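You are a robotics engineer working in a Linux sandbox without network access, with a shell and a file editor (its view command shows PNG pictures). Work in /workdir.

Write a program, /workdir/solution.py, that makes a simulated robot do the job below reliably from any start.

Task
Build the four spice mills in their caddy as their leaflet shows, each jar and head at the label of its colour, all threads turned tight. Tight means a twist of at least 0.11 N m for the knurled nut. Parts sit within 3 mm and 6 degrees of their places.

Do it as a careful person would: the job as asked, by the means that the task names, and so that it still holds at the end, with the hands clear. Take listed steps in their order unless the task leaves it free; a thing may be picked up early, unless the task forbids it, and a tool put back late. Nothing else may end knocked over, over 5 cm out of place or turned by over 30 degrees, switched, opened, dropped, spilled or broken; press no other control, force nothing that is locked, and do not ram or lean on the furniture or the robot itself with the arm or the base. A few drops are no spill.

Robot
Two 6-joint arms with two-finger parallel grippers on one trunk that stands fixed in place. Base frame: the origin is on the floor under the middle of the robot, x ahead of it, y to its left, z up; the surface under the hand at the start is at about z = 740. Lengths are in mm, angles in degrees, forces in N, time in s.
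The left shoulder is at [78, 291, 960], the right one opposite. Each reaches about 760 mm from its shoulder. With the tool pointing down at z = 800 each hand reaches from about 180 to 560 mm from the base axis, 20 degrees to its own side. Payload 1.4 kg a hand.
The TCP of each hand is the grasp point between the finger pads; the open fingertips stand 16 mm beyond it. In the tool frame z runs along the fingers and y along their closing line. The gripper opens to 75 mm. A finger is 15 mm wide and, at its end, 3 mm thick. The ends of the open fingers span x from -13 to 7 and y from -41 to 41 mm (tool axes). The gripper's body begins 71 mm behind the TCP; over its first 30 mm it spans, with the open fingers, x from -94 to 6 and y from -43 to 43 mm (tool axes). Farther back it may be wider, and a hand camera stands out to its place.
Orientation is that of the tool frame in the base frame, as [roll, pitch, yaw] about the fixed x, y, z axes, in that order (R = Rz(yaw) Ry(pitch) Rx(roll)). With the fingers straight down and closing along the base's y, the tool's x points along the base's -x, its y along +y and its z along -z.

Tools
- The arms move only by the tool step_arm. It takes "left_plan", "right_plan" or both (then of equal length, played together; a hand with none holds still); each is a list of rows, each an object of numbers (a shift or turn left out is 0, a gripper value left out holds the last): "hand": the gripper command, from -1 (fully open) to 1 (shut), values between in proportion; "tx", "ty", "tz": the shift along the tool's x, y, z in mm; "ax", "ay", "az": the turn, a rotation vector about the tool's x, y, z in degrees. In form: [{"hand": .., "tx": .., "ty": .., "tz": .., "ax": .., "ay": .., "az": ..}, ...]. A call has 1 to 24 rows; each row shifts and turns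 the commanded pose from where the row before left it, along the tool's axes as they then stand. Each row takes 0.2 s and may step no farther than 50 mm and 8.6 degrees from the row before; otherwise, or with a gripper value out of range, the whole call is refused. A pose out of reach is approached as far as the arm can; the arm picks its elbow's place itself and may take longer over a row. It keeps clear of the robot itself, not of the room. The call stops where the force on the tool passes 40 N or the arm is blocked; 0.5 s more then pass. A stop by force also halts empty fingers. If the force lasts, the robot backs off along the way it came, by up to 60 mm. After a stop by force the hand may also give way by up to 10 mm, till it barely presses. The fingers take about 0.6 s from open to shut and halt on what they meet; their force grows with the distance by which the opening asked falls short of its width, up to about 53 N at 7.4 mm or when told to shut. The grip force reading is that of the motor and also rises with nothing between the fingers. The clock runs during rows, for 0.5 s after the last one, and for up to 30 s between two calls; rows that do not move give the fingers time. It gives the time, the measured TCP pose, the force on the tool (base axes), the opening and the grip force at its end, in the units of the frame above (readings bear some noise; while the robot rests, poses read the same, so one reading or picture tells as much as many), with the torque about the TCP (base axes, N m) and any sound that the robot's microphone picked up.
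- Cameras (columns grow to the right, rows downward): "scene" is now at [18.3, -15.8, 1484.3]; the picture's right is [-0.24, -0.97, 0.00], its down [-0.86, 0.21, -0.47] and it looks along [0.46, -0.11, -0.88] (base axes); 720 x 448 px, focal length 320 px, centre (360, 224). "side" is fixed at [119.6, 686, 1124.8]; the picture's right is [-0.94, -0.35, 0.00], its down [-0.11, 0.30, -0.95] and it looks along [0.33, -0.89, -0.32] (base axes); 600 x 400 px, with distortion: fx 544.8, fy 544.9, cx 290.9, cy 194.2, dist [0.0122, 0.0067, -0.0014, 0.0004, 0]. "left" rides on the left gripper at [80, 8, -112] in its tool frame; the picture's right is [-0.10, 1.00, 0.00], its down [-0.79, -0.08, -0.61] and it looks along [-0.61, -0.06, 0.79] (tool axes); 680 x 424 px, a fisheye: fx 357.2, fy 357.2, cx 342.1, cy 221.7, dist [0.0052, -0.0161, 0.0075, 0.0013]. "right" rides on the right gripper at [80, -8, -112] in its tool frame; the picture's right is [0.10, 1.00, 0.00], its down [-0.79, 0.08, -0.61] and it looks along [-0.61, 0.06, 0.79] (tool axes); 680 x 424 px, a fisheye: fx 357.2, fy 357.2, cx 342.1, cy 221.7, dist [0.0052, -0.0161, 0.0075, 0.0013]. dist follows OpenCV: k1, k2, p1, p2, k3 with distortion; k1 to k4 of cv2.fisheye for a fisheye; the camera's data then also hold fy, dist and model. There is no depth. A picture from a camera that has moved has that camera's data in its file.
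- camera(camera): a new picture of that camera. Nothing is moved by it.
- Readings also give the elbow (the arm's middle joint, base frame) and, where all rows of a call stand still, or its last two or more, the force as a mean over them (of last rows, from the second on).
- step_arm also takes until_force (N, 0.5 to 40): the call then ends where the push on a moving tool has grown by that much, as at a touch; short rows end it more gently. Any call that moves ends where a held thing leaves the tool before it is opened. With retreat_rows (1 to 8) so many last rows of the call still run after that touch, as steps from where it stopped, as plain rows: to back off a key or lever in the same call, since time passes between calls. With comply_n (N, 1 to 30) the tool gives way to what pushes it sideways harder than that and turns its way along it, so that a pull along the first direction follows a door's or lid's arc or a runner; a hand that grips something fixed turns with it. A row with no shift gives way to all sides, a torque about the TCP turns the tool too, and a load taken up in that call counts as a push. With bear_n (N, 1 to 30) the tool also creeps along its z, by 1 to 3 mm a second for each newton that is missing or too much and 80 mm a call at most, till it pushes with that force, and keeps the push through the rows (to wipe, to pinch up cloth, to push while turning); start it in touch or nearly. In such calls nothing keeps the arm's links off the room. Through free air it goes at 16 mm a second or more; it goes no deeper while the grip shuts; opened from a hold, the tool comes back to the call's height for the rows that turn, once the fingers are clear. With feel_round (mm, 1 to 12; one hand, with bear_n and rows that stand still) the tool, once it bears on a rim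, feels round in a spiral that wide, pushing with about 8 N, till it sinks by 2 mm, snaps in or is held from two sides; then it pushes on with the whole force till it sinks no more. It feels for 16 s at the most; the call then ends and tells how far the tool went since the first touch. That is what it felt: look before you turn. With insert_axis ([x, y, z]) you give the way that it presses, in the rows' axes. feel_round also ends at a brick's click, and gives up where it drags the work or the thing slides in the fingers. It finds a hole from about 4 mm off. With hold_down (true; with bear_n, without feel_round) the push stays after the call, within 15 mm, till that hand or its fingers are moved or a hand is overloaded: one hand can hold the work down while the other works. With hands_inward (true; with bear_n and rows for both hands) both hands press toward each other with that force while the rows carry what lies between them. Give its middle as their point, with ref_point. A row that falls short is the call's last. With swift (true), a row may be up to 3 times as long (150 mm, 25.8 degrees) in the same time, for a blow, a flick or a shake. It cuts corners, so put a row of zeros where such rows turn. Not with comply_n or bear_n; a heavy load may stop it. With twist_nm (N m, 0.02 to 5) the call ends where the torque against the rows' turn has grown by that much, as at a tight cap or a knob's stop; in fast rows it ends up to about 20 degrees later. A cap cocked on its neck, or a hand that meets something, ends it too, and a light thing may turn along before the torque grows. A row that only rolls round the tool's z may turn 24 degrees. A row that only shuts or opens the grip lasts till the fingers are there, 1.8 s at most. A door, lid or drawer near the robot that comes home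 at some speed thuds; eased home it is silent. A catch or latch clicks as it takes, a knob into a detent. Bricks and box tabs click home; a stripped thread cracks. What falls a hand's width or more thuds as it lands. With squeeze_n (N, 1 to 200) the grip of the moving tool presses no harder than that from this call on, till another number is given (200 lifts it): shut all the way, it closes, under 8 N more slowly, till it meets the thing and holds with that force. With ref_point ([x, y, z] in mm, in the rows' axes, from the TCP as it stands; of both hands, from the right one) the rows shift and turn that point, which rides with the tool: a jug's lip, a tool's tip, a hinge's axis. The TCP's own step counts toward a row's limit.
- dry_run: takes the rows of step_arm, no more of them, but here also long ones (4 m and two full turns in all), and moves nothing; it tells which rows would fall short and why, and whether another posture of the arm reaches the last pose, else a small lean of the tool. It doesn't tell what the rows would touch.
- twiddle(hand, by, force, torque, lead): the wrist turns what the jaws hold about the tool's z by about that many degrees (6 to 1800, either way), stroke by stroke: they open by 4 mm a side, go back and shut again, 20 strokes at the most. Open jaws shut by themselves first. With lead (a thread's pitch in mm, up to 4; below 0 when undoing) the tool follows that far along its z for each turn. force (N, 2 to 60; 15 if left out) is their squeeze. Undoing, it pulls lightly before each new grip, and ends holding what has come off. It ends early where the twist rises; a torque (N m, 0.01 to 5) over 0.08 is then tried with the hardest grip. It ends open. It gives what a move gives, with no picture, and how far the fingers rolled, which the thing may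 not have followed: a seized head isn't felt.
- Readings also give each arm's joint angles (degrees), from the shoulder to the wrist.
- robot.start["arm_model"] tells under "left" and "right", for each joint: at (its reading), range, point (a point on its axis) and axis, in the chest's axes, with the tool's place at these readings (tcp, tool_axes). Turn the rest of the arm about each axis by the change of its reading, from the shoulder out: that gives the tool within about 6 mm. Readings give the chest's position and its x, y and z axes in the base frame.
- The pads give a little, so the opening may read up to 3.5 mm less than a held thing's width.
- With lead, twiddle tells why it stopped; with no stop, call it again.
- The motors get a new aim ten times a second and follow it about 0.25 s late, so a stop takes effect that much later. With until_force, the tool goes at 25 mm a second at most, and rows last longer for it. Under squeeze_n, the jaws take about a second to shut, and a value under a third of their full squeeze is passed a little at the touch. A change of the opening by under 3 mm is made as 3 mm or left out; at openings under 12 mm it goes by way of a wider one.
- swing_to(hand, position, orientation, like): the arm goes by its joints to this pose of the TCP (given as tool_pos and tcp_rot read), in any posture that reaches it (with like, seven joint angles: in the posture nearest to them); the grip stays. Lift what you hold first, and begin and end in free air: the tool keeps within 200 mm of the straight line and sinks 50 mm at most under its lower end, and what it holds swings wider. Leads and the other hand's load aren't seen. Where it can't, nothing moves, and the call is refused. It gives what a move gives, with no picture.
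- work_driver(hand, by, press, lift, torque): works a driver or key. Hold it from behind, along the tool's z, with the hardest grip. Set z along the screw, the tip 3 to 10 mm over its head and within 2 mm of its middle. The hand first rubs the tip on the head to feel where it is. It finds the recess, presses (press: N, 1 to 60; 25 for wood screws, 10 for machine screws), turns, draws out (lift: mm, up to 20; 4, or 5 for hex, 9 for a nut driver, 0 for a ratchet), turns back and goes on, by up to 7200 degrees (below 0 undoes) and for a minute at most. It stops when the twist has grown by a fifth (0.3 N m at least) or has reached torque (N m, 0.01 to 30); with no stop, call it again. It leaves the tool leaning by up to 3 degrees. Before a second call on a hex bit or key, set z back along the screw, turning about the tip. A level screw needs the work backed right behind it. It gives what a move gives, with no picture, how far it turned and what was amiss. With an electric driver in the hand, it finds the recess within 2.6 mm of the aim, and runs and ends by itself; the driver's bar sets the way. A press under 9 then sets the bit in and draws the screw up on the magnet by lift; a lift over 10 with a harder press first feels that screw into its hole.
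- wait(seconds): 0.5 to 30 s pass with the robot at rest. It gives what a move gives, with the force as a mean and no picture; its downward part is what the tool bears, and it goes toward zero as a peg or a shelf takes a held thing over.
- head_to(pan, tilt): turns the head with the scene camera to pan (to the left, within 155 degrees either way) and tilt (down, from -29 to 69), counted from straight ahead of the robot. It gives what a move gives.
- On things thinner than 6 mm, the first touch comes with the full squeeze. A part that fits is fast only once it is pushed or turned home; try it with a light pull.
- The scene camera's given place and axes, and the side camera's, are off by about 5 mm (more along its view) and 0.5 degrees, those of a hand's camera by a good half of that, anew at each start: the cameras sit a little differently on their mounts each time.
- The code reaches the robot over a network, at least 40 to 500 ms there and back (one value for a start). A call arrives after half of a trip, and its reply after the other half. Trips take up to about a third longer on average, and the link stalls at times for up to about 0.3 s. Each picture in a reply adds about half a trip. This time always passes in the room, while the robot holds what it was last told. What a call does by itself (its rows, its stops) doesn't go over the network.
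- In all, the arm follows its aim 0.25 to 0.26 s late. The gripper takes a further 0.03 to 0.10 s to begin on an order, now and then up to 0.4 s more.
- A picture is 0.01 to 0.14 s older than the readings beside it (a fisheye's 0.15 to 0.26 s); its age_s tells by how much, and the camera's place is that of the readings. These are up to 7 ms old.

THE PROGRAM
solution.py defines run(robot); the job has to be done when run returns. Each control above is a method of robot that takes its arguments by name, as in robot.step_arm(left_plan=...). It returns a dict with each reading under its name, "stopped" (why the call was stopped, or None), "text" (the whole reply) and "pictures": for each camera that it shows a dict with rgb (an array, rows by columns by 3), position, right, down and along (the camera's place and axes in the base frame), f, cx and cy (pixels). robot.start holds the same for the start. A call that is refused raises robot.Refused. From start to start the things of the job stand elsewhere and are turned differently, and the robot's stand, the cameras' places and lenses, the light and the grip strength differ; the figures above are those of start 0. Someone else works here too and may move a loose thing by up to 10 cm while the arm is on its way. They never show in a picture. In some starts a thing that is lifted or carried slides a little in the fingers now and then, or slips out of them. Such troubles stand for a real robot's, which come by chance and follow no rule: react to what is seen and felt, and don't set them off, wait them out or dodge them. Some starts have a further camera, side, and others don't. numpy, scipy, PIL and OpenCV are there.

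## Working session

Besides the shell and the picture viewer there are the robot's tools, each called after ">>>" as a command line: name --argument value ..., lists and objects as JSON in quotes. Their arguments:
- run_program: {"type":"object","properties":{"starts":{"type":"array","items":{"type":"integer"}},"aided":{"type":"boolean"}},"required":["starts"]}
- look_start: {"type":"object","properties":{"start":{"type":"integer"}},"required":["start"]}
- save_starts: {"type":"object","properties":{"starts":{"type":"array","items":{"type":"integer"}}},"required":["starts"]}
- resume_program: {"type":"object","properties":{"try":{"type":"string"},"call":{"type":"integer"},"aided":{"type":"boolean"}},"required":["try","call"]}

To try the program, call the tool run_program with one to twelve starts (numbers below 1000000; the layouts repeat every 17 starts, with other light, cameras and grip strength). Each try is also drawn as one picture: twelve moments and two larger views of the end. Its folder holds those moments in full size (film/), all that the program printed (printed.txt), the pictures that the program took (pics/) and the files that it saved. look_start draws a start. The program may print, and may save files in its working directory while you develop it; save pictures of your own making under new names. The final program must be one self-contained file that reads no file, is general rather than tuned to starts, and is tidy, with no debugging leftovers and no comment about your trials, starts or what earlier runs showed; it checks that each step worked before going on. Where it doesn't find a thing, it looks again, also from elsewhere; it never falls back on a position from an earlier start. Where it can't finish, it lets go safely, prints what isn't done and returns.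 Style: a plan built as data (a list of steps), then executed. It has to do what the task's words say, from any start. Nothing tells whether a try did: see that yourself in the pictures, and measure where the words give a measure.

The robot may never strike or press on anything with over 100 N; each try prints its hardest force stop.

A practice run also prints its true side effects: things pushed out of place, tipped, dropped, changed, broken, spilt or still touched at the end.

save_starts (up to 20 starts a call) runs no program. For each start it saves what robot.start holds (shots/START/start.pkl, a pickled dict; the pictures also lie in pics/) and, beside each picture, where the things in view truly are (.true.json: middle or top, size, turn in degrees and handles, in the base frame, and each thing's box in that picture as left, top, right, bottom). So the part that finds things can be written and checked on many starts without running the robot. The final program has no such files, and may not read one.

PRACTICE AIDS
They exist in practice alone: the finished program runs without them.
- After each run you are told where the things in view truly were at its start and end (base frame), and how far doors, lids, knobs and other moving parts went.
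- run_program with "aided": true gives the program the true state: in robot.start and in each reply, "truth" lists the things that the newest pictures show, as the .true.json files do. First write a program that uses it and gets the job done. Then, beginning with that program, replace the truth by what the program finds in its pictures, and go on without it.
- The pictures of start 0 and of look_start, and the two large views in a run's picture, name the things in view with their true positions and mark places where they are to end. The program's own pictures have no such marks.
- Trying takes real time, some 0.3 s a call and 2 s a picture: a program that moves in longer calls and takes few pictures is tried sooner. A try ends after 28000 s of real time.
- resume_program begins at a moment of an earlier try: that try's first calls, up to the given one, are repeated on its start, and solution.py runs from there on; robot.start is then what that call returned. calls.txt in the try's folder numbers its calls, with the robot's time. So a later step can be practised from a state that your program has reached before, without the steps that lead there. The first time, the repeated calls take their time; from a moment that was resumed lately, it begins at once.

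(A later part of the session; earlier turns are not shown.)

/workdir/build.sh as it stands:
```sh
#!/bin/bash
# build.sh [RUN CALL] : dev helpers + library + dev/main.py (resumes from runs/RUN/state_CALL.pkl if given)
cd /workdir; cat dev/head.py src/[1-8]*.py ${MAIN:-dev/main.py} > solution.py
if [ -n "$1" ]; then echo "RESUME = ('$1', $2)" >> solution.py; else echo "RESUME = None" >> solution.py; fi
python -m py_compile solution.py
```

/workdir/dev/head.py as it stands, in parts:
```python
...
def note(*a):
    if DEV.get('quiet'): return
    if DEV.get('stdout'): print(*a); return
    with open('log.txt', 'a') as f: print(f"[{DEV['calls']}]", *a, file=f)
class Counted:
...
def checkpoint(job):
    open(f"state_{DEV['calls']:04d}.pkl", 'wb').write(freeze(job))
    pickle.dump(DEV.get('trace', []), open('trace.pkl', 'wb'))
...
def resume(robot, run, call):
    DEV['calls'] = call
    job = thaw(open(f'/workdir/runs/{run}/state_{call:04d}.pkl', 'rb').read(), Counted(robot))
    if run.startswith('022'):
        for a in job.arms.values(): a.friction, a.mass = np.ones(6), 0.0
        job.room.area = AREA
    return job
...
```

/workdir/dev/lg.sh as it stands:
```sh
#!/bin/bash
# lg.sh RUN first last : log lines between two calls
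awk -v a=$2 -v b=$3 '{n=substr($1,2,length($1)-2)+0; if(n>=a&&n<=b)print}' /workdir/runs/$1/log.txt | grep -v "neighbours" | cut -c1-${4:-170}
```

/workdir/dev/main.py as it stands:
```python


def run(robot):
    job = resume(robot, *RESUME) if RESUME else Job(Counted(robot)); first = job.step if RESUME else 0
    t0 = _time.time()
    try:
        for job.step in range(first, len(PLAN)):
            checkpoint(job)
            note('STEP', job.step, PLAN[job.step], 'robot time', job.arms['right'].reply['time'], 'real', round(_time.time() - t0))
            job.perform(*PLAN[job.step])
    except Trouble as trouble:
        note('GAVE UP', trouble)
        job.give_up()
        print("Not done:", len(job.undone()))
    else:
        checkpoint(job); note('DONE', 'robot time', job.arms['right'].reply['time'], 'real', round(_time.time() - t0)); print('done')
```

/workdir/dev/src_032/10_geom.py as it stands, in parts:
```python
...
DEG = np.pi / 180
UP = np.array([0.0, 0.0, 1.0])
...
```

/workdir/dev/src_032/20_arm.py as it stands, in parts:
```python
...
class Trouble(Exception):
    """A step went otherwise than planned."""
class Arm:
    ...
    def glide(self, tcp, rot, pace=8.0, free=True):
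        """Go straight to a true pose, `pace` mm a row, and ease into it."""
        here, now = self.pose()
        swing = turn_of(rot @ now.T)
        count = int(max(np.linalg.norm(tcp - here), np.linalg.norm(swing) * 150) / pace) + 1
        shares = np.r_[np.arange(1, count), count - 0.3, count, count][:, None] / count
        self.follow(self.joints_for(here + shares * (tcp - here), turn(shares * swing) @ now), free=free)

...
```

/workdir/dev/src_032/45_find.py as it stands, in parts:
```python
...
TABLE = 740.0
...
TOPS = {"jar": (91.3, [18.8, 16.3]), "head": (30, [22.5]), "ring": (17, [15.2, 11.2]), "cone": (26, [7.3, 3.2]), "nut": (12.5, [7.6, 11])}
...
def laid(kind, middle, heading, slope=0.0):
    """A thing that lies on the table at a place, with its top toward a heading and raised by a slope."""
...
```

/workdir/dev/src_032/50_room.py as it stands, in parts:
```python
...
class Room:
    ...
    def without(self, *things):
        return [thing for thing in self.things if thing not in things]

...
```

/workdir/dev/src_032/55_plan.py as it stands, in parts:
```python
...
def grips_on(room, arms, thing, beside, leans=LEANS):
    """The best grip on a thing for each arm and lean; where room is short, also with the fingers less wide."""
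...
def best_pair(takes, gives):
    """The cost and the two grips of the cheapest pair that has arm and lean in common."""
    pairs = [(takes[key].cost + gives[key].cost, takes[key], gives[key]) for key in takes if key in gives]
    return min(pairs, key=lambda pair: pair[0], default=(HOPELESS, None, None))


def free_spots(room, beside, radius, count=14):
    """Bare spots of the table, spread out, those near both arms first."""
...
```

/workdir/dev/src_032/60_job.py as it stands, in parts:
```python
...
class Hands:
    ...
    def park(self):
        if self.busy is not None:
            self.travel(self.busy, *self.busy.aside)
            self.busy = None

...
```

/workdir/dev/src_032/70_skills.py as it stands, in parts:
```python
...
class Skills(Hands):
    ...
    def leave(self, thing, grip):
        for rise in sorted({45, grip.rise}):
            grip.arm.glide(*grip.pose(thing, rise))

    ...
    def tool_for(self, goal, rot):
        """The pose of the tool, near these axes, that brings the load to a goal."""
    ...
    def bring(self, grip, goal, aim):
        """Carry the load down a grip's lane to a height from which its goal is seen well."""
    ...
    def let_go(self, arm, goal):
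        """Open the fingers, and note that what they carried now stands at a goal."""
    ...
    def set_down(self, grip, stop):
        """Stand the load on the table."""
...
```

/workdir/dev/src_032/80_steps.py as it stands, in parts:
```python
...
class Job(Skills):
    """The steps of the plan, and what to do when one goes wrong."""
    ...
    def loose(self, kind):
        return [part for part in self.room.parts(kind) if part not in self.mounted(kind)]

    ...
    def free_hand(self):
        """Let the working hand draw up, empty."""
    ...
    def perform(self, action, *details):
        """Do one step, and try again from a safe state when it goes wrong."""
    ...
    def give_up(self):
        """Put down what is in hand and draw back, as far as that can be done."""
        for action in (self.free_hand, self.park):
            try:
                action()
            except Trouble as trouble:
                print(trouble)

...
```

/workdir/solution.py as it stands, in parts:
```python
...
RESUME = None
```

```bash
cd /workdir/dev && ./lg.sh 032_start48 175 255 150 | grep -v -E "load|TIGHT"
```

```text
[175] STEP 7 ('clear_way',) robot time 370.2 real 762
[175] STEP 8 ('mount', 'jar', 4) robot time 370.2 real 773
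[175] CARRY black jar [648.5 213.  740. ] to black left lean 55 [(-57, 105.0, 5.0), (-1, 85.0, 4.2)] 180 
[178] spot black jar [-0.64  1.79  0.35] 0.1 1.2
[180] spot black jar [-0.41 -0.06 -0.08] -0.5 0.98
[182] spot black jar [-0.38 -0.66  0.15] -0.7 0.92
[186] take miss [ 0.2   0.14 -0.62 -0.02  0.21 -0.15] F[2.9 1.4 0. ] Mz0.06 w67.8 g0.0 
[187] shut F[2.2 0.5 0. ] Mz0.02 w44.8 g26.2 
[189] lifted [46.86  0.   44.34] F[-0.4 -0.5 -3.6] Mz0.09 w44.8 g26.9 
[192] spot caddy [ 0. -0. -0.] 0.0 0.0
[195] spot caddy [ 2.32 -0.31 -0.61] -0.2 1.78
[197] spot caddy [ 0.24 -0.72  0.19] 0.0 1.69
[198] lower 4.5 (0, 0) [ 1.11 -0.78  5.79] F[-4.5  3.5 -0.9] Mz0.04 w44.8 g26.8 
[199] lower 3 (0, 0) [0.93 0.17 5.17] F[-2.6  2.9 -1.5] Mz0.06 w44.8 g26.5 
[200] lower 2.5 (0, 0) [-0.02 -1.35  4.08] F[-2.6  3.7 -1.1] Mz0.04 w44.8 g27.0 
[201] lower 2.5 (0, 0) [-0.03 -0.01  1.69] F[-2.1  3.7 -1.6] Mz0.05 w44.8 g26.8 
[202] lower -5.5 (0, 0) [ 0.38 -0.07 -2.74] F[-4.1  3.8  0. ] Mz-0.08 w44.8 g27.0 
[203] lower -7.5 (0, 0) [ 0.35 -0.21 -2.79] F[-3.3  3.7  1.6] Mz-0.07 w44.8 g26.7 
[205] spot caddy [-0.06 -0.19 -0.87] 0.1 1.75
[206] lower 4.5 (0, 0) [ 1.14 -1.93  8.16] F[ 2.1 -4.5 -2.7] Mz0.01 w44.8 g26.3 
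[207] lower 3 (0, 0) [0.02 0.01 2.97] F[ 2.7 -3.9 -2.2] Mz0.01 w44.8 g26.9 
[208] lower -5.5 (0, 0) [ 2.22 -3.37  1.77] F[ 2.4 -4.1 -2.8] Mz0.0 w44.8 g26.7 
[210] spot caddy [ 0.18 -0.29  0.63] -0.0 1.66
[211] lower 4.5 (1.5, 0) [-1.44  0.13  4.35] F[-2.3  4.2 -0.5] Mz-0.02 w44.8 g26.5 
[212] lower 3 (1.5, 0) [-0.29  0.97  4.34] F[-2.7  4.9 -0.6] Mz0.0 w44.8 g26.4 
[213] lower 2.5 (1.5, 0) [ 0.93 -2.26  5.53] F[-1.7  3.2 -0.2] Mz-0.03 w44.8 g27.0 
[214] lower 2.5 (1.5, 0) [-0.18 -1.41  4.35] F[-1.8  2.8 -0.7] Mz0.0 w44.8 g26.9 
[215] lower -5.5 (1.5, 0) [-0.7  -0.85 -1.69] F[-3.5  4.9 -0.1] Mz-0.06 w44.8 g26.9 
[216] lower -7.5 (1.5, 0) [-0.8  -1.56 -1.93] F[-4.1  3.6  1.2] Mz-0.02 w44.8 g26.2 
[218] spot caddy [-0.01  0.7  -0.43] 0.0 1.76
[219] lower 4.5 (-1.5, 0) [ 1.84 -0.58  8.02] F[ 1.9 -4.6 -1.4] Mz0.03 w44.8 g26.7 
[220] lower 3 (-1.5, 0) [ 2.56 -1.67  6.28] F[ 2.2 -4.7 -2.5] Mz0.08 w44.8 g26.7 
[221] lower 2.5 (-1.5, 0) [ 0.02 -0.62  2.12] F[ 1.4 -2.3 -2.3] Mz0.05 w44.8 g27.4 
[222] lower -5.5 (-1.5, 0) [ 1.4  -3.29  0.11] F[ 2.4 -4.1 -2.1] Mz0.07 w44.8 g26.8 
[223] lower -7.5 (-1.5, 0) [ 1.81 -1.87 -3.37] F[ 1.4 -4.  -2.5] Mz0.02 w44.8 g26.3 
[225] spot caddy [ 0.01 -0.84  0.37] -0.0 1.62
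[226] lower 4.5 (0, 1.5) [ 0.6  -0.36  7.88] F[-2.   4.7 -1.9] Mz-0.01 w44.8 g26.6 
[227] lower 3 (0, 1.5) [ 0.33 -0.56  5.75] F[-1.2  3.4 -1.5] Mz-0.01 w44.8 g26.7 
[228] lower -5.5 (0, 1.5) [-1.2  -0.38 -3.7 ] F[-3.   3.6 -1.2] Mz-0.05 w44.8 g26.8 
[229] lower -7.5 (0, 1.5) [ 0.48 -2.58 -2.44] F[-2.5  3.1 -0.7] Mz-0.05 w44.8 g26.6 
[231] spot caddy [-0.23  0.64 -0.54] 0.1 1.74
[232] lower 4.5 (0, -1.5) [1.13 0.11 5.69] F[ 2.3 -4.4 -2.1] Mz0.05 w44.8 g26.7 
[233] lower 3 (0, -1.5) [ 1.88 -1.07  5.  ] F[ 1.4 -3.8 -2.4] Mz0.04 w44.8 g26.6 
[234] lower 2.5 (0, -1.5) [ 1.1  -0.78  3.23] F[ 1.5 -4.5 -2.5] Mz0.03 w44.8 g26.3 
[235] lower 2.5 (0, -1.5) [0.17 0.18 2.73] F[ 2.2 -5.  -2.8] Mz0.06 w44.8 g27.0 
[236] lower -5.5 (0, -1.5) [ 0.5  -1.1  -2.91] F[ 1.3 -3.  -2. ] Mz0.02 w44.8 g27.0 
[237] lower -7.5 (0, -1.5) [ 0.83 -1.05 -2.81] F[ 0.2 -3.3  0.4] Mz0.03 w44.8 g26.2 
[239] spot caddy [-0.01 -0.61  0.53] -0.1 1.63
[240] lower 4.5 (3, 0) [-0.71 -0.33  5.34] F[-3.4  4.9 -1.5] Mz-0.04 w44.8 g26.8 
[241] lower -5.5 (3, 0) [-1.19 -1.2  -0.64] F[-1.9  4.  -0.4] Mz-0.06 w44.8 g27.0 
[242] lower -7.5 (3, 0) [ 0.22 -2.35 -0.33] F[-1.8  3.7 -1.2] Mz-0.06 w44.8 g27.0 
[244] spot caddy [ 0.1   0.78 -0.5 ] 0.0 1.77
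[245] lower 4.5 (-3, 0) [ 1.74 -0.75  5.89] F[ 1.5 -3.5 -3.1] Mz0.02 w44.8 g26.5 
[246] lower 3 (-3, 0) [ 1.5  -2.28  5.89] F[ 2.  -3.8 -2.2] Mz0.03 w44.8 g26.5 
[247] lower 2.5 (-3, 0) [-0.04 -0.23  3.34] F[ 1.8 -4.6 -2.3] Mz-0.02 w44.8 g26.9 
[248] lower -5.5 (-3, 0) [ 1.62 -2.86 -1.28] F[ 1.8 -4.3 -2.7] Mz-0.01 w44.8 g26.8 
[249] lower -7.5 (-3, 0) [ 2.36 -1.45 -3.53] F[ 2.3 -3.5 -1.3] Mz0.08 w44.8 g26.0 
[249] TROUBLE the black jar does not go in
```

```bash
cd /workdir/dev && ./lg.sh 032_start48 250 315 150 | grep -v -E "load|TIGHT|spot"; echo; ./lg.sh 032_start53 208 312 150 | grep -v -E "load|TIGHT|spot"
```

```text
[258] lower 4.5 (0, 0) [ 0.49 -0.23  4.03] F[-0.4 -0.2 -0.4] Mz0.06 w44.8 g27.0 
[259] lower -1 (0, 0) [ 1.65 -2.63  1.74] F[ 0.6 -0.6  0.2] Mz-0.02 w44.8 g26.1 
[260] lower -3 (0, 0) [ 1.64 -2.7   0.26] F[0.1 0.2 1.3] Mz-0.01 w44.8 g26.6 
[263] CARRY black jar [ 307.5  -105.25  740.  ] to black right lean 10 [(30, 65.0, 0.0), (-1, 65.0, 0.3)] 180 
[275] take miss [-0.56 -0.29 -0.77 -0.05  0.32 -0.43] F[ 1.1  1.  -0.8] Mz-0.02 w67.8 g0.1 
[276] shut F[2.  0.9 0.1] Mz0.01 w44.8 g26.5 
[278] lifted [11.31  0.   66.89] F[-0.6 -1.  -3.6] Mz0.02 w44.8 g27.0 
[286] lower 4.5 (0, 0) [-0.78 -0.21  4.65] F[-0.8 -0.4 -0.1] Mz0.01 w44.8 g26.5 
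[287] lower 3 (0, 0) [-0.66 -0.27  3.72] F[-1.7 -1.1 -1.4] Mz-0.01 w44.8 g27.0 
[288] lower -5.5 (0, 0) [ 0.15 -0.12 -5.09] F[ 0.5  0.6 -0.5] Mz0.03 w44.8 g27.0 
[289] seated [ 0.77 -0.37  2.05] F[ 0.2 -0.3 -0.3] Mz-0.02 w44.8 g26.5 
[292] seating black jar [ 0.55 -0.02 -1.52] height -1.52 slant 0.5 score 1.18
[294] STEP 9 ('mount', 'ring', 1) robot time 651.3 real 992
[294] CARRY ring [331. -44. 740.] to black right lean 10 [(45, 45.0, 0.0), (22, 65.0, 0.0)] 180 
[302] take miss [-0.2   0.88 -0.7  -0.47  0.24  0.12] F[ 2.4  1.9 -1.4] Mz-0.02 w45.6 g0.0 
[303] shut F[2.8 2.6 0.7] Mz-0.01 w29.7 g9.9 
[304] lifted [ 0.84  0.   26.09] F[ 0.4 -1.3 -1.9] Mz0.05 w29.7 g9.3 
[311] lower 4.5 (0, 0) [-0.79 -0.61  2.07] F[-1.8 -0.1  0.7] Mz-0.04 w29.7 g10.1 
[312] lower 3 (0, 0) [-0.79 -0.27  1.87] F[-0.6 -0.6  0.6] Mz0.03 w29.7 g9.9 
[313] lower 2.5 (0, 0) [-0.71 -0.33  1.67] F[-1.6  0.1 -0.8] Mz0.02 w29.7 g9.9 
[314] lower -5.5 (0, 0) [ 0.03 -0.3  -4.12] F[ 0.8 -0.3  0.6] Mz0.02 w29.7 g10.2 

[208] seating red jar [ 0.4  -0.17 -1.36] height -1.36 slant 0.8 score 1.32
[210] STEP 7 ('clear_way',) robot time 480.9 real 813
[210] STEP 8 ('mount', 'jar', 4) robot time 480.9 real 829
[210] CARRY black jar [547.25 214.25 740.  ] to black left lean 40 [(-51, 65.0, 2.1), (-1, 65.0, 2.1)] 180 
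[219] take miss [ 0.    0.3   0.28  0.16 -0.41 -0.58] F[-0.5  0.5  1.2] Mz-0.02 w67.9 g0.1 
[220] shut F[-1.   1.3  3.9] Mz-0.08 w44.7 g28.8 
[222] lifted [35.5   0.   54.29] F[ 2.3 -0.6 -2.9] Mz0.06 w44.7 g28.7 
[231] lower 4.5 (0, 0) [-0.62  1.23 -1.23] F[-2.1  1.6 -1.5] Mz-0.05 w44.7 g29.0 
[232] lower 3 (0, 0) [ 1.92 -0.96  8.72] F[ 3.8 -5.9 -2.2] Mz-0.06 w44.7 g29.0 
[233] lower 2.5 (0, 0) [ 1.01 -0.17  2.64] F[ 1.8 -2.5 -2. ] Mz-0.03 w44.7 g28.6 
[234] lower -5.5 (0, 0) [ 1.25 -0.87 -3.53] F[ 2.4 -4.4 -2.1] Mz0.03 w44.7 g28.8 
[235] lower -7.5 (0, 0) [ 0.38 -1.25 -5.24] F[ 3.1 -4.1 -1.9] Mz-0.02 w44.7 g28.2 
[236] seated [ 6.51 -7.54 15.82] F[-4.7  5.8  1.3] Mz-0.01 w44.7 g28.6 
[237] seated [ 6.84 -6.96 16.02] F[-1.8 -1.3  7.2] Mz0.08 w44.7 g28.7 
[238] seated [ 7.16 -6.94 15.93] F[-2.1 -1.6  8.4] Mz0.02 w44.7 g28.6 
[238] TROUBLE the black jar sticks on its way in
[247] lower 4.5 (0, 0) [-0.03  1.31  3.8 ] F[-0.2 -0.2 -0.8] Mz-0.03 w44.7 g28.8 
[248] lower 3 (0, 0) [ 0.29 -0.11  2.89] F[-0.2  0.9 -1.2] Mz-0.03 w44.7 g28.8 
[249] lower -1 (0, 0) [ 1.23 -1.17  0.02] F[ 0.1  0.  -0.3] Mz-0.02 w44.7 g28.2 
[250] lower -3 (0, 0) [ 0.68 -1.55 -0.28] F[0.1 2.  2.7] Mz-0.06 w44.7 g28.6 
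[253] CARRY black jar [ 347.5 -113.   740. ] to black right lean 5 [(30, 65.0, 0.0), (-1, 65.0, 0.3)] 180 
[264] take miss [ 0.58 -0.26  1.16  0.02 -0.28  1.23] F[ 2.3  1.2 -1. ] Mz0.02 w67.6 g0.1 
[265] shut F[2.7 1.3 0.6] Mz0.01 w44.9 g27.9 
[267] lifted [ 2.28  0.   64.31] F[ 0.7 -0.5 -3.8] Mz-0.02 w44.9 g27.4 
[275] lower 4.5 (0, 0) [-1.23 -0.76  3.71] F[0.  0.1 0.2] Mz0.03 w44.9 g28.0 
[276] lower 3 (0, 0) [-0.18 -0.29  3.48] F[-0.1  0.1 -0.5] Mz0.04 w44.9 g27.4 
[277] lower -5.5 (0, 0) [-0.9  -0.52 -3.92] F[-1.1 -0.4  1.8] Mz0.08 w44.9 g26.8 
[278] lower -7.5 (0, 0) [-0.75 -0.31 -4.12] F[-2.1 -0.4  0.3] Mz0.04 w44.9 g27.9 
[281] lower 4.5 (0, 0) [-0.18  1.26  6.23] F[-2.7 -2.3 -2.2] Mz0.03 w44.9 g27.3 
[282] lower 3 (0, 0) [-0.52  0.68  3.11] F[-3.2 -1.3 -2.3] Mz-0.02 w44.9 g27.6 
[283] lower 2.5 (0, 0) [ 0.14 -0.13  2.93] F[-3.2 -1.3 -1. ] Mz0.04 w44.9 g27.3 
[284] lower -5.5 (0, 0) [-0.3   0.28 -6.02] F[-3.2 -1.6 -1.5] Mz-0.02 w44.9 g27.3 
[285] seated [0.75 0.48 1.73] F[ 2.9  1.5 -2.5] Mz-0.04 w44.9 g26.9 
[288] seating black jar [-0.13  0.46 -1.25] height -1.25 slant 0.2 score 1.06
[290] STEP 9 ('mount', 'ring', 1) robot time 635.1 real 972
[290] CARRY ring [312.75 -47.75 740.  ] to green right lean 10 [(45, 45.0, 0.0), (15, 65.0, 0.0)] 180 
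[298] take miss [-0.15  0.42  1.87  0.2   0.03  0.43] F[0.3 1.1 2. ] Mz0.02 w45.8 g0.1 
[299] shut F[-1.  -0.6  3.8] Mz0.07 w29.6 g10.4 
[300] lifted [ 0.88  0.   23.79] F[-0.8  1.2 -1.6] Mz-0.05 w29.6 g9.9 
[307] lower 4.5 (0, 0) [-0.69  0.23  2.72] F[-0.4 -0.2  0.7] Mz-0.03 w29.6 g10.0 
[308] lower -5.5 (0, 0) [ 0.21 -0.49 -4.83] F[0.6 0.2 1. ] Mz-0.03 w29.6 g9.7 
[311] seating ring [ 0.01 -0.25  0.7 ] height 0.7 slant 0.7 score 1.7
```

```bash
cd /workdir/dev && ./lg.sh 032_start37 572 700 130 | grep -v -E "TIGHT" | awk 'NR<40 || /TROUBLE|CARRY|seat/'; grep -A12 "STOP" ../runs/032_start48/log.txt | grep -iE "reach|STOP" | cut -c1-260 | head -8
```

```text
[573] STEP 20 ('mount', 'head', 4) robot time 1222.2 real 1382
[573] CARRY blue head [ 707.75 -457.75  740.  ] to blue right lean 50 [(-7, 85.0, 3.5), (7, 65.0, 2.7)] 180 
[575] spot blue head [ 1.19  1.3  -2.97] 12.0 1.51
[577] spot blue head [ 0.55 -1.42 -0.27] 0.0 1.37
[579] spot blue head [ 0.11  0.46 -0.39] -7.5 1.07
[583] take miss [-1.13  0.05 -1.5  -0.32 -0.15 -1.15] F[-4.8  1.5  0.8] Mz-0.03 w62.9 g0.1 
[584] shut F[-3.4  1.7  1.5] Mz-0.08 w44.4 g16.8 
[586] lifted [16.08  0.   22.96] F[ 4.6 -1.9 -1. ] Mz0.07 w44.4 g16.3 
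[589] load head [-0.03  0.04  1.21] [-9.33  3.21 -7.46] 1.72 44.4
[589] spot blue jar [-0.64 -0.54  0.27] -0.5 1.11
[591] load head [-0.09  0.04  0.19] [-4.82  0.12 -3.59] 1.8 44.4
[591] spot blue jar [-0.89 -0.02 -0.22] 0.3 1.17
[593] load head [ 0.    0.06 -0.01] [ 0.01 -0.01  0.  ] 1.79 44.4
[593] spot blue jar [0.17 0.16 0.17] -0.0 1.11
[594] lower 4.5 (0, 0) [0.89 1.09 5.15] F[-1.2 -0.2  1.5] Mz0.01 w44.4 g16.6 
[595] lower 3 (0, 0) [1.2  0.52 5.01] F[0.8 0.1 0.7] Mz0.03 w44.4 g16.2 
[596] lower 2.5 (0, 0) [1.39 0.89 4.36] F[-0.6 -0.8  0.6] Mz0.04 w44.4 g16.3 
[597] lower 2.5 (0, 0) [0.06 0.04 1.25] F[-0.3 -0.2  2.3] Mz0.05 w44.4 g16.8 
[598] lower -5.5 (0, 0) [ 1.64  0.76 -1.4 ] F[-0.2  0.3  0.6] Mz0.05 w44.4 g16.2 
[599] lower -7.5 (0, 0) [ 2.86  0.84 -2.14] F[-1.4 -0.9  3.3] Mz0.05 w44.4 g15.7 
[601] load head [ 0.    0.05 -0.01] [ 0.    0.01 -0.  ] 1.82 44.4
[601] spot blue jar [ 0.16 -0.34 -0.59] -0.1 1.23
[602] lower 4.5 (0, 0) [ 0.31 -0.25  8.02] F[-2.9 -1.4 -0.3] Mz-0.01 w44.4 g16.7 
[603] lower 3 (0, 0) [-0.57 -0.05  2.63] F[-2.4 -1.8 -0.1] Mz-0.03 w44.4 g15.7 
[604] lower -5.5 (0, 0) [ 0.6  -0.01 -0.92] F[-2.4 -1.1  0.9] Mz-0.08 w44.4 g16.8 
[605] lower -7.5 (0, 0) [ 1.22  1.16 -3.36] F[-2.6 -1.3 -0.2] Mz-0.03 w44.4 g17.1 
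[607] load head [ 0.04  0.05 -0.04] [-1.2   0.04 -0.9 ] 1.79 44.4
[607] spot blue jar [ 0.52 -0.04  0.19] -0.0 1.2
[608] lower 4.5 (1.5, 0) [-0.03  1.26  7.17] F[ 3.   1.8 -1. ] Mz0.02 w44.4 g16.7 
[609] lower 3 (1.5, 0) [0.18 0.24 3.16] F[-0.9 -1.   1.5] Mz0.05 w44.4 g16.5 
[610] lower -5.5 (1.5, 0) [ 0.71  0.19 -1.46] F[-0.3 -0.1  1.4] Mz0.02 w44.4 g16.6 
[611] lower -7.5 (1.5, 0) [ 0.76  0.81 -1.56] F[-1.4  0.7  3.3] Mz0.06 w44.4 g16.1 
[613] load head [ 0.    0.   -0.02] [ 0.  0. -0.] 1.82 44.4
[613] spot blue jar [0.13 0.47 0.07] -0.2 1.16
[614] lower 4.5 (-1.5, 0) [ 1.34 -0.64  7.84] F[-2.7 -1.6  0.5] Mz-0.03 w44.4 g16.2 
[615] lower 3 (-1.5, 0) [-0.44 -0.22  2.41] F[-2.9 -1.3  0. ] Mz-0.04 w44.4 g16.4 
[616] lower -5.5 (-1.5, 0) [ 1.49  0.99 -1.23] F[-2.6 -1.7  0.6] Mz0.0 w44.4 g16.4 
[617] lower -7.5 (-1.5, 0) [ 1.64  0.76 -1.66] F[-2.3 -1.7  1.5] Mz-0.04 w44.4 g16.5 
[619] load head [ 0.01  0.04 -0.01] [-0.01 -0.01  0.  ] 1.79 44.4
[642] TROUBLE the blue head does not go in
[655] CARRY blue head [512.   41.5 740. ] to blue right lean 30 [(38, 45.0, 0.6), (30, 65.0, 0.6)] 180 
[681] seating blue head [-0.08 -0.11  0.77] height 0.77 slant 0.6 score 1.61
[683] CARRY nut [ 407.5  -124.25  740.  ] to green right lean 20 [(30, 45.0, 1.7), (38, 45.0, 2.9)] 98 
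[508] STOP time: 1048.1
[554] STOP time: 1135.6
[759] STOP time: 1566.7
[1108] STOP time: 2313.0
```

```bash
cd /workdir/runs && for f in 022_*/log.txt 025_*/log.txt 032_*/log.txt; do awk -v f=${f%/log.txt} '/CARRY|TIGHTEN/{c=$2" "$3" "$4} /STEP/{} {if(/TROUBLE/ && /left the tool|slipped|swung/){print f, $1, c, "| prev:", substr(p,1,40), "|", substr($0,length($1)+10,30); w=3} if(w>0 && /candidate/){print "      ", substr($0,1,110); w--} if(/^\[/ && !/STOP|TIGHT WAY/) p=$0}' $f; done 2>/dev/null | cut -c1-170
```

```text
022_start19 [1180] CARRY nut [ | prev: [1178] load nut [20.21  0.06 11.16] [-0. | the right arm was stopped: sto
       [1194] candidate nut [ 249.75 -411.    740.  ] 0.41 3
       [1197] candidate nut [ 375.5  -164.25  740.  ] 0.38 5
       [1199] candidate nut [ 348.75 -233.75  740.  ] 0.31 6
022_start20 [259] CARRY black jar | prev: [257] shut F[ 1.7 -1.2  0.4] Mz0.03 w45. | the left arm was stopped: stop
       [270] candidate jar [536.75 161.5  740.  ] 0.91 5
       [430] candidate ring [699.   127.75 740.  ] 1.07 5
       [471] candidate ring [704.5 126.5 740. ] 1.35 5
022_start21 [620] CARRY blue head | prev: [618] load head [-0.02 -0.06  0.  ] [-0. | the right arm was stopped: sto
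       [634] candidate head [275.    76.75 740.  ] 1.25 5
022_start21 [865] CARRY nut [ | prev: [860] lower 3 (0, 0) [24.95 51.64 94.  ] | the right arm was stopped: sto
       [880] candidate nut [575.25 209.75 740.  ] 0.36 2
       [882] candidate nut [253.25  -4.5  740.  ] 0.32 4
       [884] candidate nut [301.   73.5 740. ] 0.29 6
022_start23 [203] CARRY black jar | prev: [201] shut F[-0.4  0.4  3.1] Mz0.01 w44. | the left arm was stopped: stop
       [214] candidate jar [516.75 256.   740.  ] 0.86 5
       [232] candidate jar [517.  255.5 740. ] 0.93 5
       [570] candidate cone [514.75 121.25 740.  ] 1.07 5
025_start27 [938] TIGHTEN right lean | prev: [930] seating nut [ 0.05 -0.03 -0.24] he | the right arm was stopped: sto
       [967] candidate nut [ 394.75 -304.25  740.  ] 1.48 3
025_start27 [1502] TIGHTEN right lean | prev: [1496] seating nut [-0.01  0.01 -0.02] h | the right arm was stopped: sto
025_start28 [737] TIGHTEN right lean | prev: [730] seating nut [-0.02  0.   -0.14] he | the right arm was stopped: sto
025_start28 [1145] TIGHTEN right lean | prev: [1139] seating nut [-0.    0.    0.17] h | the right arm was stopped: sto
025_start32 [626] CARRY nut [ | prev: [624] shut F[ 2.9 -1.2 -0.3] Mz0.02 w21. | the right arm was stopped: sto
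       [637] candidate nut [ 487.   -447.25  740.  ] 1.04 5
025_start32 [1228] CARRY nut [ | prev: [1226] shut F[ 0.  -0.9  2.2] Mz0.04 w20 | the right arm was stopped: sto
       [1241] candidate nut [ 359.   -472.25  740.  ] 1.12 5
025_start32 [1366] TIGHTEN right lean | prev: [1361] seating nut [ 0.06 -0.03  0.37] h | the right arm was stopped: sto
025_start32 [1651] TIGHTEN left lean | prev: [1645] seating nut [-0.   -0.01 -0.03] h | the left arm was stopped: stop
025_start36 [118] CARRY green jar | prev: [116] shut F[ 1.   2.5 -0.2] Mz-0.05 w44 | the right arm was stopped: sto
       [129] candidate jar [302.25  67.5  740.  ] 0.98 5
025_start36 [210] CARRY red jar | prev: [208] shut F[1.3 3.3 0.1] Mz0.02 w44.9 g | the right arm was stopped: sto
       [225] candidate jar [404.75 145.25 740.  ] 1.09 5
       [440] candidate cone [ 385.5 -244.   740. ] 1.25 4
025_start36 [916] CARRY nut [365. | prev: [914] shut F[-1.1  0.2  4. ] Mz0.04 w20. | the left arm was stopped: stop
       [929] candidate nut [356.5 -10.  740. ] 1.21 5
025_start41 [90]  | prev: [88] shut F[ 3.   0.  -0.9] Mz0.04 w20.9 | the right arm was stopped: sto
       [105] candidate nut [ 525.75 -274.75  740.  ] 0.96 5
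025_start41 [291] CARRY black jar | prev: [289] shut F[0.8 0.6 3.8] Mz-0.03 w44.8  | the right arm was stopped: sto
       [302] candidate jar [426.5  135.75 740.  ] 0.49 2
       [304] candidate jar [293.   223.25 740.  ] 0.2 3
       [309] candidate jar [345.   141.25 740.  ] 0.16 4
025_start43 [581] CARRY black head | prev: [579] shut F[ 0.3 -1.6  4.1] Mz-0.02 w44 | the right arm was stopped: sto
       [594] candidate head [ 356.75 -512.25  740.  ] 1.65 5
032_start53 [325] CARRY ring [492.5 | prev: [323] shut F[ 2.3 -1.   0.3] Mz0.05 w28. | the left arm was stopped: stop
       [339] candidate ring [488.25 145.   740.  ] [0. 0. 1.] 1.74 5
       [590] candidate head [ 376.75 -325.75  740.  ] [0. 0. 1.] 1.64 5
032_start56 [179] CARRY blue jar | prev: [177] shut F[ 2.3  3.3 -0.3] Mz-0.02 w44 | the right arm was stopped: sto
       [191] candidate jar [329.75 107.75 740.  ] [0. 0. 1.] 0.94 5
032_start57 [702] TIGHTEN right lean | prev: [697] seating nut [ 0.1   0.02 -0.25] he | the right arm was stopped: sto
032_start58 [1118] TIGHTEN right lean | prev: [1110] seating nut [ 0.1   0.   -0.58] h | the right arm was stopped: sto
```

```bash
cd /workdir/dev && cat m_lie.py; cat > m_drop.py <<'EOF'


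def tip_over(job, part, drop):
    beside = job.room.without(part)
    takes = grips_on(job.room, job.arms, part, beside, np.arange(-10, 61, 10) * DEG)
    legs = []
    rng = np.random.default_rng(int(abs(part.place[0]) * 4))
    for spot in free_spots(job.room, beside, max(TOPS[part.kind][0] / 2, 23)):
        for heading in rng.uniform(0, 2 * np.pi, 4):
            stop = laid(part.kind, spot, heading)
            there = grips_on(job.room, job.arms, stop, beside, np.arange(30, 61, 10) * DEG)
            legs.append((*best_pair(takes, there), stop))
    cost, take, put, stop = min(legs, key=lambda leg: leg[0])
    note('TIP', part, part.place, round(cost, 1), stop.place, round(stop.yaw / DEG), take and round(take.lean / DEG))
    if take is None: raise Trouble('no way to tip')
    job.take(part, take)
    if drop:
        job.bring(put, stop, 45)
        tcp, rot = job.tool_for(stop, put.rot)
        put.arm.glide(tcp + drop * UP, rot)
        job.let_go(put.arm, stop); job.leave(stop, put)
    else:
        job.set_down(put, stop)
    part.place, part.axes = np.r_[stop.place[:2], TABLE], np.eye(3)


def run(robot):
    import traceback
    job = resume(robot, *RESUME) if RESUME else Job(Counted(robot))
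    if not RESUME: job.step = 0; job.perform('survey')
    Job.nothing = lambda self: None
    for job.step, (kind, k, drop) in list(enumerate([('cone', 0, 0), ('cone', 1, 10), ('jar', 0, 6)]))[job.step:]:
        checkpoint(job)
        part = sorted(job.loose(kind), key=lambda t: np.hypot(t.place[0] - 350, t.place[1]))[k]
        try:
            tip_over(job, part, drop)
        except Trouble as e:
            note('TIP FAILED', e); job.free_hand(); continue
        job.lost.append(part); checkpoint(job)
        first = [Trouble('test')]
        def once():
            if first: raise first.pop()
        job.once = once
        Job.once = lambda self: once(); del job.once
        try:
            job.perform('once'); note('STOOD', part, part.place, part.axes[:, 2]); print('stood', kind)
        except Trouble as e:
            print('FAILED', kind, e); note('FAILED', e); job.lost = []; job.give_up(); return
    job.park()
EOF
cd .. && MAIN=dev/m_drop.py ./build.sh && echo built
```

```text
def run(robot):
    job = resume(robot, *RESUME); job.over = None; job.threaded = False
    job.room.things = [t for t in job.room.things if t.kind != 'wall']
    job.room.things += [Thing("wall", job.caddy.place + job.caddy.axes @ [x, y, 0], job.caddy.axes @ about_z(yaw * DEG)) for x, y, yaw in job.room.WALLS]
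    try: job.recover(Trouble('x'))
    except Trouble as t: print(t); checkpoint(job); job.recover(t)
    checkpoint(job)
    job.perform(*PLAN[job.step]); checkpoint(job); job.park(); checkpoint(job)
built
```

>>> run_program --starts '[0,2,4,7,8,13]'

```text
start 0: the program ran to its end; ended at 637 s after 246 calls; force stops 0; side effects: sm cone1 is still touched; sm cone3 is still touched; picture: runs/033_start0/film.png
truly, at the start (base frame, mm): sea salt mill jar middle [302.0, 121.0, 800.0], turned 19.0 degrees; grinding ring middle [317.0, -74.0, 748.0], turned 53.0 degrees; grinding cone middle [381.0, 158.0, 753.0], turned 89.0 degrees; blue mill head middle [507.0, -449.0, 755.0], turned 173.0 degrees; pink salt mill jar middle [440.0, 61.0, 800.0], turned 29.0 degrees; grinding ring middle [293.0, -205.0, 748.0], turned 17.0 degrees; grinding cone middle [387.0, -94.0, 753.0], turned -2.0 degrees; red mill head middle [327.0, -434.0, 755.0], turned -162.0 degrees; pepper mill jar middle [486.0, 155.0, 800.0], turned 94.0 degrees; grinding ring middle [366.0, -200.0, 748.0], turned -107.0 degrees; grinding cone middle [383.0, -154.0, 753.0], turned -85.0 degrees; black mill head middle [300.0, -509.0, 755.0], turned -161.0 degrees; dill seed mill jar middle [315.0, 30.0, 800.0], turned -5.0 degrees; grinding ring middle [351.0, -328.0, 748.0], turned 72.0 degrees; grinding cone middle [345.0, -263.0, 753.0], turned -92.0 degrees; green mill head middle [433.0, -404.0, 755.0], turned -177.0 degrees
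truly, at the end (base frame, mm): sea salt mill jar middle [302.0, 121.0, 800.0], turned 19.0 degrees; grinding ring middle [317.0, -74.0, 748.0], turned 53.0 degrees; grinding cone middle [289.0, -475.0, 997.0], turned 22.0 degrees; blue mill head middle [507.0, -449.0, 755.0], turned 173.0 degrees; pink salt mill jar middle [440.0, 61.0, 800.0], turned 29.0 degrees; grinding ring middle [293.0, -205.0, 748.0], turned 17.0 degrees; grinding cone middle [387.0, -249.0, 753.0], turned 27.0 degrees; red mill head middle [327.0, -434.0, 755.0], turned -162.0 degrees; pepper mill jar middle [486.0, 155.0, 800.0], turned 94.0 degrees; grinding ring middle [366.0, -200.0, 748.0], turned -107.0 degrees; grinding cone middle [257.0, -465.0, 1011.0], turned 159.0 degrees; black mill head middle [300.0, -509.0, 755.0], turned -161.0 degrees; dill seed mill jar middle [314.0, 34.0, 800.0], turned -1.0 degrees; grinding ring middle [351.0, -328.0, 748.0], turned 72.0 degrees; grinding cone middle [345.0, -263.0, 753.0], turned -92.0 degrees; green mill head middle [433.0, -404.0, 755.0], turned -177.0 degrees
once: test
once: something lies under the cone
once: something lies under the cone
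once: something lies under the cone
once: a pose lies out of the right arm's reach
once: a pose lies out of the right arm's reach
once: a pose lies out of the right arm's reach
FAILED cone a pose lies out of the right arm's reach
a pose lies out of the right arm's reach

start 2: the program ran to its end; ended at 629 s after 257 calls; force stops 0; side effects: none; picture: runs/033_start2/film.png
truly, at the start (base frame, mm): sea salt mill jar middle [369.0, 230.0, 800.0], turned -165.0 degrees; grinding ring middle [497.0, 143.0, 748.0], turned -157.0 degrees; grinding cone middle [538.0, 33.0, 753.0], turned -177.0 degrees; blue mill head middle [450.0, -376.0, 755.0], turned 143.0 degrees; pink salt mill jar middle [411.0, 152.0, 800.0], turned 157.0 degrees; grinding ring middle [320.0, -44.0, 748.0], turned 82.0 degrees; grinding cone middle [314.0, 9.0, 753.0], turned -162.0 degrees; red mill head middle [345.0, -249.0, 755.0], turned -139.0 degrees; pepper mill jar middle [551.0, 221.0, 800.0], turned 40.0 degrees; grinding ring middle [278.0, 204.0, 748.0], turned 2.0 degrees; grinding cone middle [374.0, 73.0, 753.0], turned -110.0 degrees; black mill head middle [333.0, -391.0, 755.0], turned 69.0 degrees; dill seed mill jar middle [303.0, 73.0, 800.0], turned -88.0 degrees; grinding ring middle [385.0, -177.0, 748.0], turned -67.0 degrees; grinding cone middle [317.0, -176.0, 753.0], turned -3.0 degrees; green mill head middle [470.0, -295.0, 755.0], turned -81.0 degrees
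truly, at the end (base frame, mm): sea salt mill jar middle [369.0, 230.0, 800.0], turned -165.0 degrees; grinding ring middle [497.0, 143.0, 748.0], turned -157.0 degrees; grinding cone middle [538.0, 33.0, 753.0], turned -177.0 degrees; blue mill head middle [450.0, -376.0, 755.0], turned 143.0 degrees; pink salt mill jar middle [411.0, 152.0, 800.0], turned 157.0 degrees; grinding ring middle [320.0, -44.0, 748.0], turned 82.0 degrees; grinding cone middle [396.0, 36.0, 753.0], turned 160.0 degrees; red mill head middle [345.0, -249.0, 755.0], turned -139.0 degrees; pepper mill jar middle [551.0, 221.0, 800.0], turned 40.0 degrees; grinding ring middle [278.0, 204.0, 748.0], turned 2.0 degrees; grinding cone middle [389.0, -42.0, 749.0], turned -89.0 degrees; black mill head middle [333.0, -391.0, 755.0], turned 69.0 degrees; dill seed mill jar middle [303.0, 73.0, 800.0], turned -88.0 degrees; grinding ring middle [385.0, -177.0, 748.0], turned -67.0 degrees; grinding cone middle [318.0, -175.0, 753.0], turned -2.0 degrees; green mill head middle [470.0, -295.0, 755.0], turned -81.0 degrees
once: test
once: the fingers do not get down to the cone
once: the fingers did not get hold of the cone
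once: the fingers did not get hold of the cone
once: the fingers did not get hold of the cone
once: the fingers did not get hold of the cone
once: the fingers did not get hold of the cone
FAILED cone the fingers did not get hold of the cone

start 4: the program ran to its end; ended at 1025 s after 370 calls; force stops 0; side effects: none; picture: runs/033_start4/film.png
truly, at the start (base frame, mm): sea salt mill jar middle [316.0, 284.0, 800.0], turned -82.0 degrees; grinding ring middle [385.0, 291.0, 748.0], turned -137.0 degrees; grinding cone middle [248.0, 294.0, 753.0], turned -148.0 degrees; blue mill head middle [478.0, -317.0, 755.0], turned 157.0 degrees; pink salt mill jar middle [436.0, 175.0, 800.0], turned -95.0 degrees; grinding ring middle [268.0, -96.0, 748.0], turned -115.0 degrees; grinding cone middle [236.0, 245.0, 753.0], turned 98.0 degrees; red mill head middle [307.0, -225.0, 755.0], turned -88.0 degrees; pepper mill jar middle [519.0, 289.0, 800.0], turned -60.0 degrees; grinding ring middle [288.0, -14.0, 748.0], turned 128.0 degrees; grinding cone middle [317.0, 93.0, 753.0], turned -103.0 degrees; black mill head middle [285.0, -323.0, 755.0], turned 49.0 degrees; dill seed mill jar middle [297.0, 195.0, 800.0], turned -72.0 degrees; grinding ring middle [338.0, -105.0, 748.0], turned -84.0 degrees; grinding cone middle [335.0, -158.0, 753.0], turned 166.0 degrees; green mill head middle [390.0, -293.0, 755.0], turned -109.0 degrees
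truly, at the end (base frame, mm): sea salt mill jar middle [316.0, 284.0, 800.0], turned -82.0 degrees; grinding ring middle [385.0, 291.0, 748.0], turned -137.0 degrees; grinding cone middle [248.0, 294.0, 753.0], turned -148.0 degrees; blue mill head middle [478.0, -317.0, 755.0], turned 157.0 degrees; pink salt mill jar middle [307.0, -156.0, 800.0], turned 120.0 degrees; grinding ring middle [268.0, -96.0, 748.0], turned -115.0 degrees; grinding cone middle [236.0, 245.0, 753.0], turned 98.0 degrees; red mill head middle [307.0, -225.0, 755.0], turned -88.0 degrees; pepper mill jar middle [519.0, 289.0, 800.0], turned -60.0 degrees; grinding ring middle [288.0, -14.0, 748.0], turned 128.0 degrees; grinding cone middle [250.0, -47.0, 753.0], turned 21.0 degrees; black mill head middle [285.0, -323.0, 755.0], turned 49.0 degrees; dill seed mill jar middle [304.0, 206.0, 800.0], turned -67.0 degrees; grinding ring middle [338.0, -105.0, 748.0], turned -84.0 degrees; grinding cone middle [255.0, 131.0, 753.0], turned 39.0 degrees; green mill head middle [390.0, -293.0, 755.0], turned -109.0 degrees
once: test
once: the fingers do not get down to the cone
once: the green jar is not where it was
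stood cone
once: test
once: something lies under the cone
stood cone
once: test
stood jar

start 7: the program ran to its end; ended at 783 s after 307 calls; force stops 0; side effects: none; picture: runs/033_start7/film.png
truly, at the start (base frame, mm): sea salt mill jar middle [295.0, 196.0, 800.0], turned -137.0 degrees; grinding ring middle [377.0, -160.0, 748.0], turned -5.0 degrees; grinding cone middle [530.0, 168.0, 753.0], turned 139.0 degrees; blue mill head middle [613.0, -415.0, 755.0], turned -100.0 degrees; pink salt mill jar middle [528.0, 102.0, 800.0], turned -168.0 degrees; grinding ring middle [459.0, 102.0, 748.0], turned 60.0 degrees; grinding cone middle [290.0, -176.0, 753.0], turned -180.0 degrees; red mill head middle [276.0, -356.0, 755.0], turned -8.0 degrees; pepper mill jar middle [635.0, 143.0, 800.0], turned -9.0 degrees; grinding ring middle [338.0, -305.0, 748.0], turned -172.0 degrees; grinding cone middle [541.0, -134.0, 753.0], turned 103.0 degrees; black mill head middle [321.0, -437.0, 755.0], turned 112.0 degrees; dill seed mill jar middle [369.0, 104.0, 800.0], turned 120.0 degrees; grinding ring middle [380.0, -253.0, 748.0], turned 93.0 degrees; grinding cone middle [306.0, -236.0, 753.0], turned 22.0 degrees; green mill head middle [436.0, -352.0, 755.0], turned -50.0 degrees
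truly, at the end (base frame, mm): sea salt mill jar middle [295.0, 196.0, 800.0], turned -137.0 degrees; grinding ring middle [377.0, -160.0, 748.0], turned -5.0 degrees; grinding cone middle [530.0, 168.0, 753.0], turned 139.0 degrees; blue mill head middle [613.0, -415.0, 755.0], turned -100.0 degrees; pink salt mill jar middle [528.0, 102.0, 800.0], turned -168.0 degrees; grinding ring middle [459.0, 102.0, 748.0], turned 60.0 degrees; grinding cone middle [346.0, -208.0, 753.0], turned -157.0 degrees; red mill head middle [276.0, -356.0, 755.0], turned -8.0 degrees; pepper mill jar middle [635.0, 143.0, 800.0], turned -9.0 degrees; grinding ring middle [338.0, -305.0, 748.0], turned -172.0 degrees; grinding cone middle [295.0, -79.0, 753.0], turned -16.0 degrees; black mill head middle [321.0, -437.0, 755.0], turned 112.0 degrees; dill seed mill jar middle [293.0, -179.0, 800.0], turned -119.0 degrees; grinding ring middle [380.0, -253.0, 748.0], turned 93.0 degrees; grinding cone middle [306.0, -236.0, 753.0], turned 22.0 degrees; green mill head middle [436.0, -352.0, 755.0], turned -50.0 degrees
once: test
once: something lies under the cone
once: something lies under the cone
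once: something lies under the cone
stood cone
once: test
stood jar

start 8: the program crashed; ended at 698 s after 281 calls; force stops 0; side effects: none; picture: runs/033_start8/film.png
truly, at the start (base frame, mm): sea salt mill jar middle [302.0, 111.0, 800.0], turned -84.0 degrees; grinding ring middle [321.0, 217.0, 748.0], turned 81.0 degrees; grinding cone middle [431.0, 180.0, 753.0], turned -174.0 degrees; blue mill head middle [480.0, -359.0, 755.0], turned 22.0 degrees; pink salt mill jar middle [446.0, 123.0, 800.0], turned -99.0 degrees; grinding ring middle [248.0, 211.0, 748.0], turned 30.0 degrees; grinding cone middle [327.0, -343.0, 753.0], turned -36.0 degrees; red mill head middle [285.0, -292.0, 755.0], turned -90.0 degrees; pepper mill jar middle [503.0, 203.0, 800.0], turned -77.0 degrees; grinding ring middle [249.0, -150.0, 748.0], turned 178.0 degrees; grinding cone middle [488.0, 38.0, 753.0], turned 105.0 degrees; black mill head middle [256.0, -358.0, 755.0], turned 100.0 degrees; dill seed mill jar middle [294.0, 38.0, 800.0], turned -2.0 degrees; grinding ring middle [320.0, -172.0, 748.0], turned -85.0 degrees; grinding cone middle [293.0, -31.0, 753.0], turned 115.0 degrees; green mill head middle [348.0, -282.0, 755.0], turned 10.0 degrees
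truly, at the end (base frame, mm): sea salt mill jar middle [302.0, 111.0, 800.0], turned -84.0 degrees; grinding ring middle [321.0, 217.0, 748.0], turned 81.0 degrees; grinding cone middle [431.0, 180.0, 753.0], turned -174.0 degrees; blue mill head middle [480.0, -359.0, 755.0], turned 22.0 degrees; pink salt mill jar middle [446.0, 123.0, 800.0], turned -99.0 degrees; grinding ring middle [248.0, 211.0, 748.0], turned 30.0 degrees; grinding cone middle [327.0, -343.0, 753.0], turned -36.0 degrees; red mill head middle [285.0, -292.0, 755.0], turned -90.0 degrees; pepper mill jar middle [503.0, 203.0, 800.0], turned -77.0 degrees; grinding ring middle [249.0, -150.0, 748.0], turned 178.0 degrees; grinding cone middle [290.0, 176.0, 753.0], turned -32.0 degrees; black mill head middle [256.0, -358.0, 755.0], turned 100.0 degrees; dill seed mill jar middle [294.0, 38.0, 800.0], turned -2.0 degrees; grinding ring middle [320.0, -172.0, 748.0], turned -85.0 degrees; grinding cone middle [293.0, -31.0, 753.0], turned 115.0 degrees; green mill head middle [348.0, -282.0, 755.0], turned 10.0 degrees
once: test
once: the fingers do not get down to the cone
once: the fingers do not get down to the cone
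once: the fingers did not get hold of the cone
once: the fingers did not get hold of the cone
once: the cone is not where it was
stood cone
Traceback (most recent call last):
  File "solution.py", line 2099, in run
    tip_over(job, part, drop)
    ~~~~~~~~^^^^^^^^^^^^^^^^^
  File "solution.py", line 2076, in tip_over
    cost, take, put, stop = min(legs, key=lambda leg: leg[0])
                            ~~~^^^^^^^^^^^^^^^^^^^^^^^^^^^^^^
ValueError: min() iterable argument is empty

start 13: the program ran to its end; ended at 884 s after 345 calls; force stops 0; side effects: sm cone1 is still touched; picture: runs/033_start13/film.png
truly, at the start (base frame, mm): sea salt mill jar middle [327.0, 194.0, 800.0], turned -111.0 degrees; grinding ring middle [632.0, 240.0, 748.0], turned -9.0 degrees; grinding cone middle [540.0, -83.0, 753.0], turned 27.0 degrees; blue mill head middle [564.0, -415.0, 755.0], turned -89.0 degrees; pink salt mill jar middle [445.0, 77.0, 800.0], turned -57.0 degrees; grinding ring middle [294.0, 62.0, 748.0], turned 54.0 degrees; grinding cone middle [453.0, 199.0, 753.0], turned -161.0 degrees; red mill head middle [317.0, -276.0, 755.0], turned -171.0 degrees; pepper mill jar middle [484.0, 147.0, 800.0], turned -1.0 degrees; grinding ring middle [338.0, -181.0, 748.0], turned -62.0 degrees; grinding cone middle [352.0, 11.0, 753.0], turned -97.0 degrees; black mill head middle [323.0, -357.0, 755.0], turned -65.0 degrees; dill seed mill jar middle [365.0, 102.0, 800.0], turned -80.0 degrees; grinding ring middle [442.0, -412.0, 748.0], turned 104.0 degrees; grinding cone middle [355.0, -95.0, 753.0], turned -143.0 degrees; green mill head middle [413.0, -344.0, 755.0], turned 58.0 degrees
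truly, at the end (base frame, mm): sea salt mill jar middle [327.0, 194.0, 800.0], turned -111.0 degrees; grinding ring middle [632.0, 240.0, 748.0], turned -9.0 degrees; grinding cone middle [278.0, 478.0, 991.0], turned -123.0 degrees; blue mill head middle [564.0, -415.0, 755.0], turned -89.0 degrees; pink salt mill jar middle [445.0, 77.0, 800.0], turned -57.0 degrees; grinding ring middle [294.0, 62.0, 748.0], turned 54.0 degrees; grinding cone middle [453.0, 199.0, 753.0], turned -161.0 degrees; red mill head middle [317.0, -276.0, 755.0], turned -171.0 degrees; pepper mill jar middle [484.0, 147.0, 800.0], turned -1.0 degrees; grinding ring middle [338.0, -181.0, 748.0], turned -62.0 degrees; grinding cone middle [288.0, -212.0, 753.0], turned 110.0 degrees; black mill head middle [323.0, -357.0, 755.0], turned -65.0 degrees; dill seed mill jar middle [365.0, 102.0, 800.0], turned -80.0 degrees; grinding ring middle [442.0, -412.0, 748.0], turned 104.0 degrees; grinding cone middle [336.0, -110.0, 749.0], turned 132.0 degrees; green mill head middle [413.0, -344.0, 755.0], turned 58.0 degrees
once: test
once: something lies under the cone
once: something lies under the cone
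stood cone
once: test
once: something lies under the cone
once: something lies under the cone
once: something lies under the cone
once: something lies under the cone
once: something lies under the cone
once: something lies under the cone
FAILED cone something lies under the cone
something lies under the cone
```

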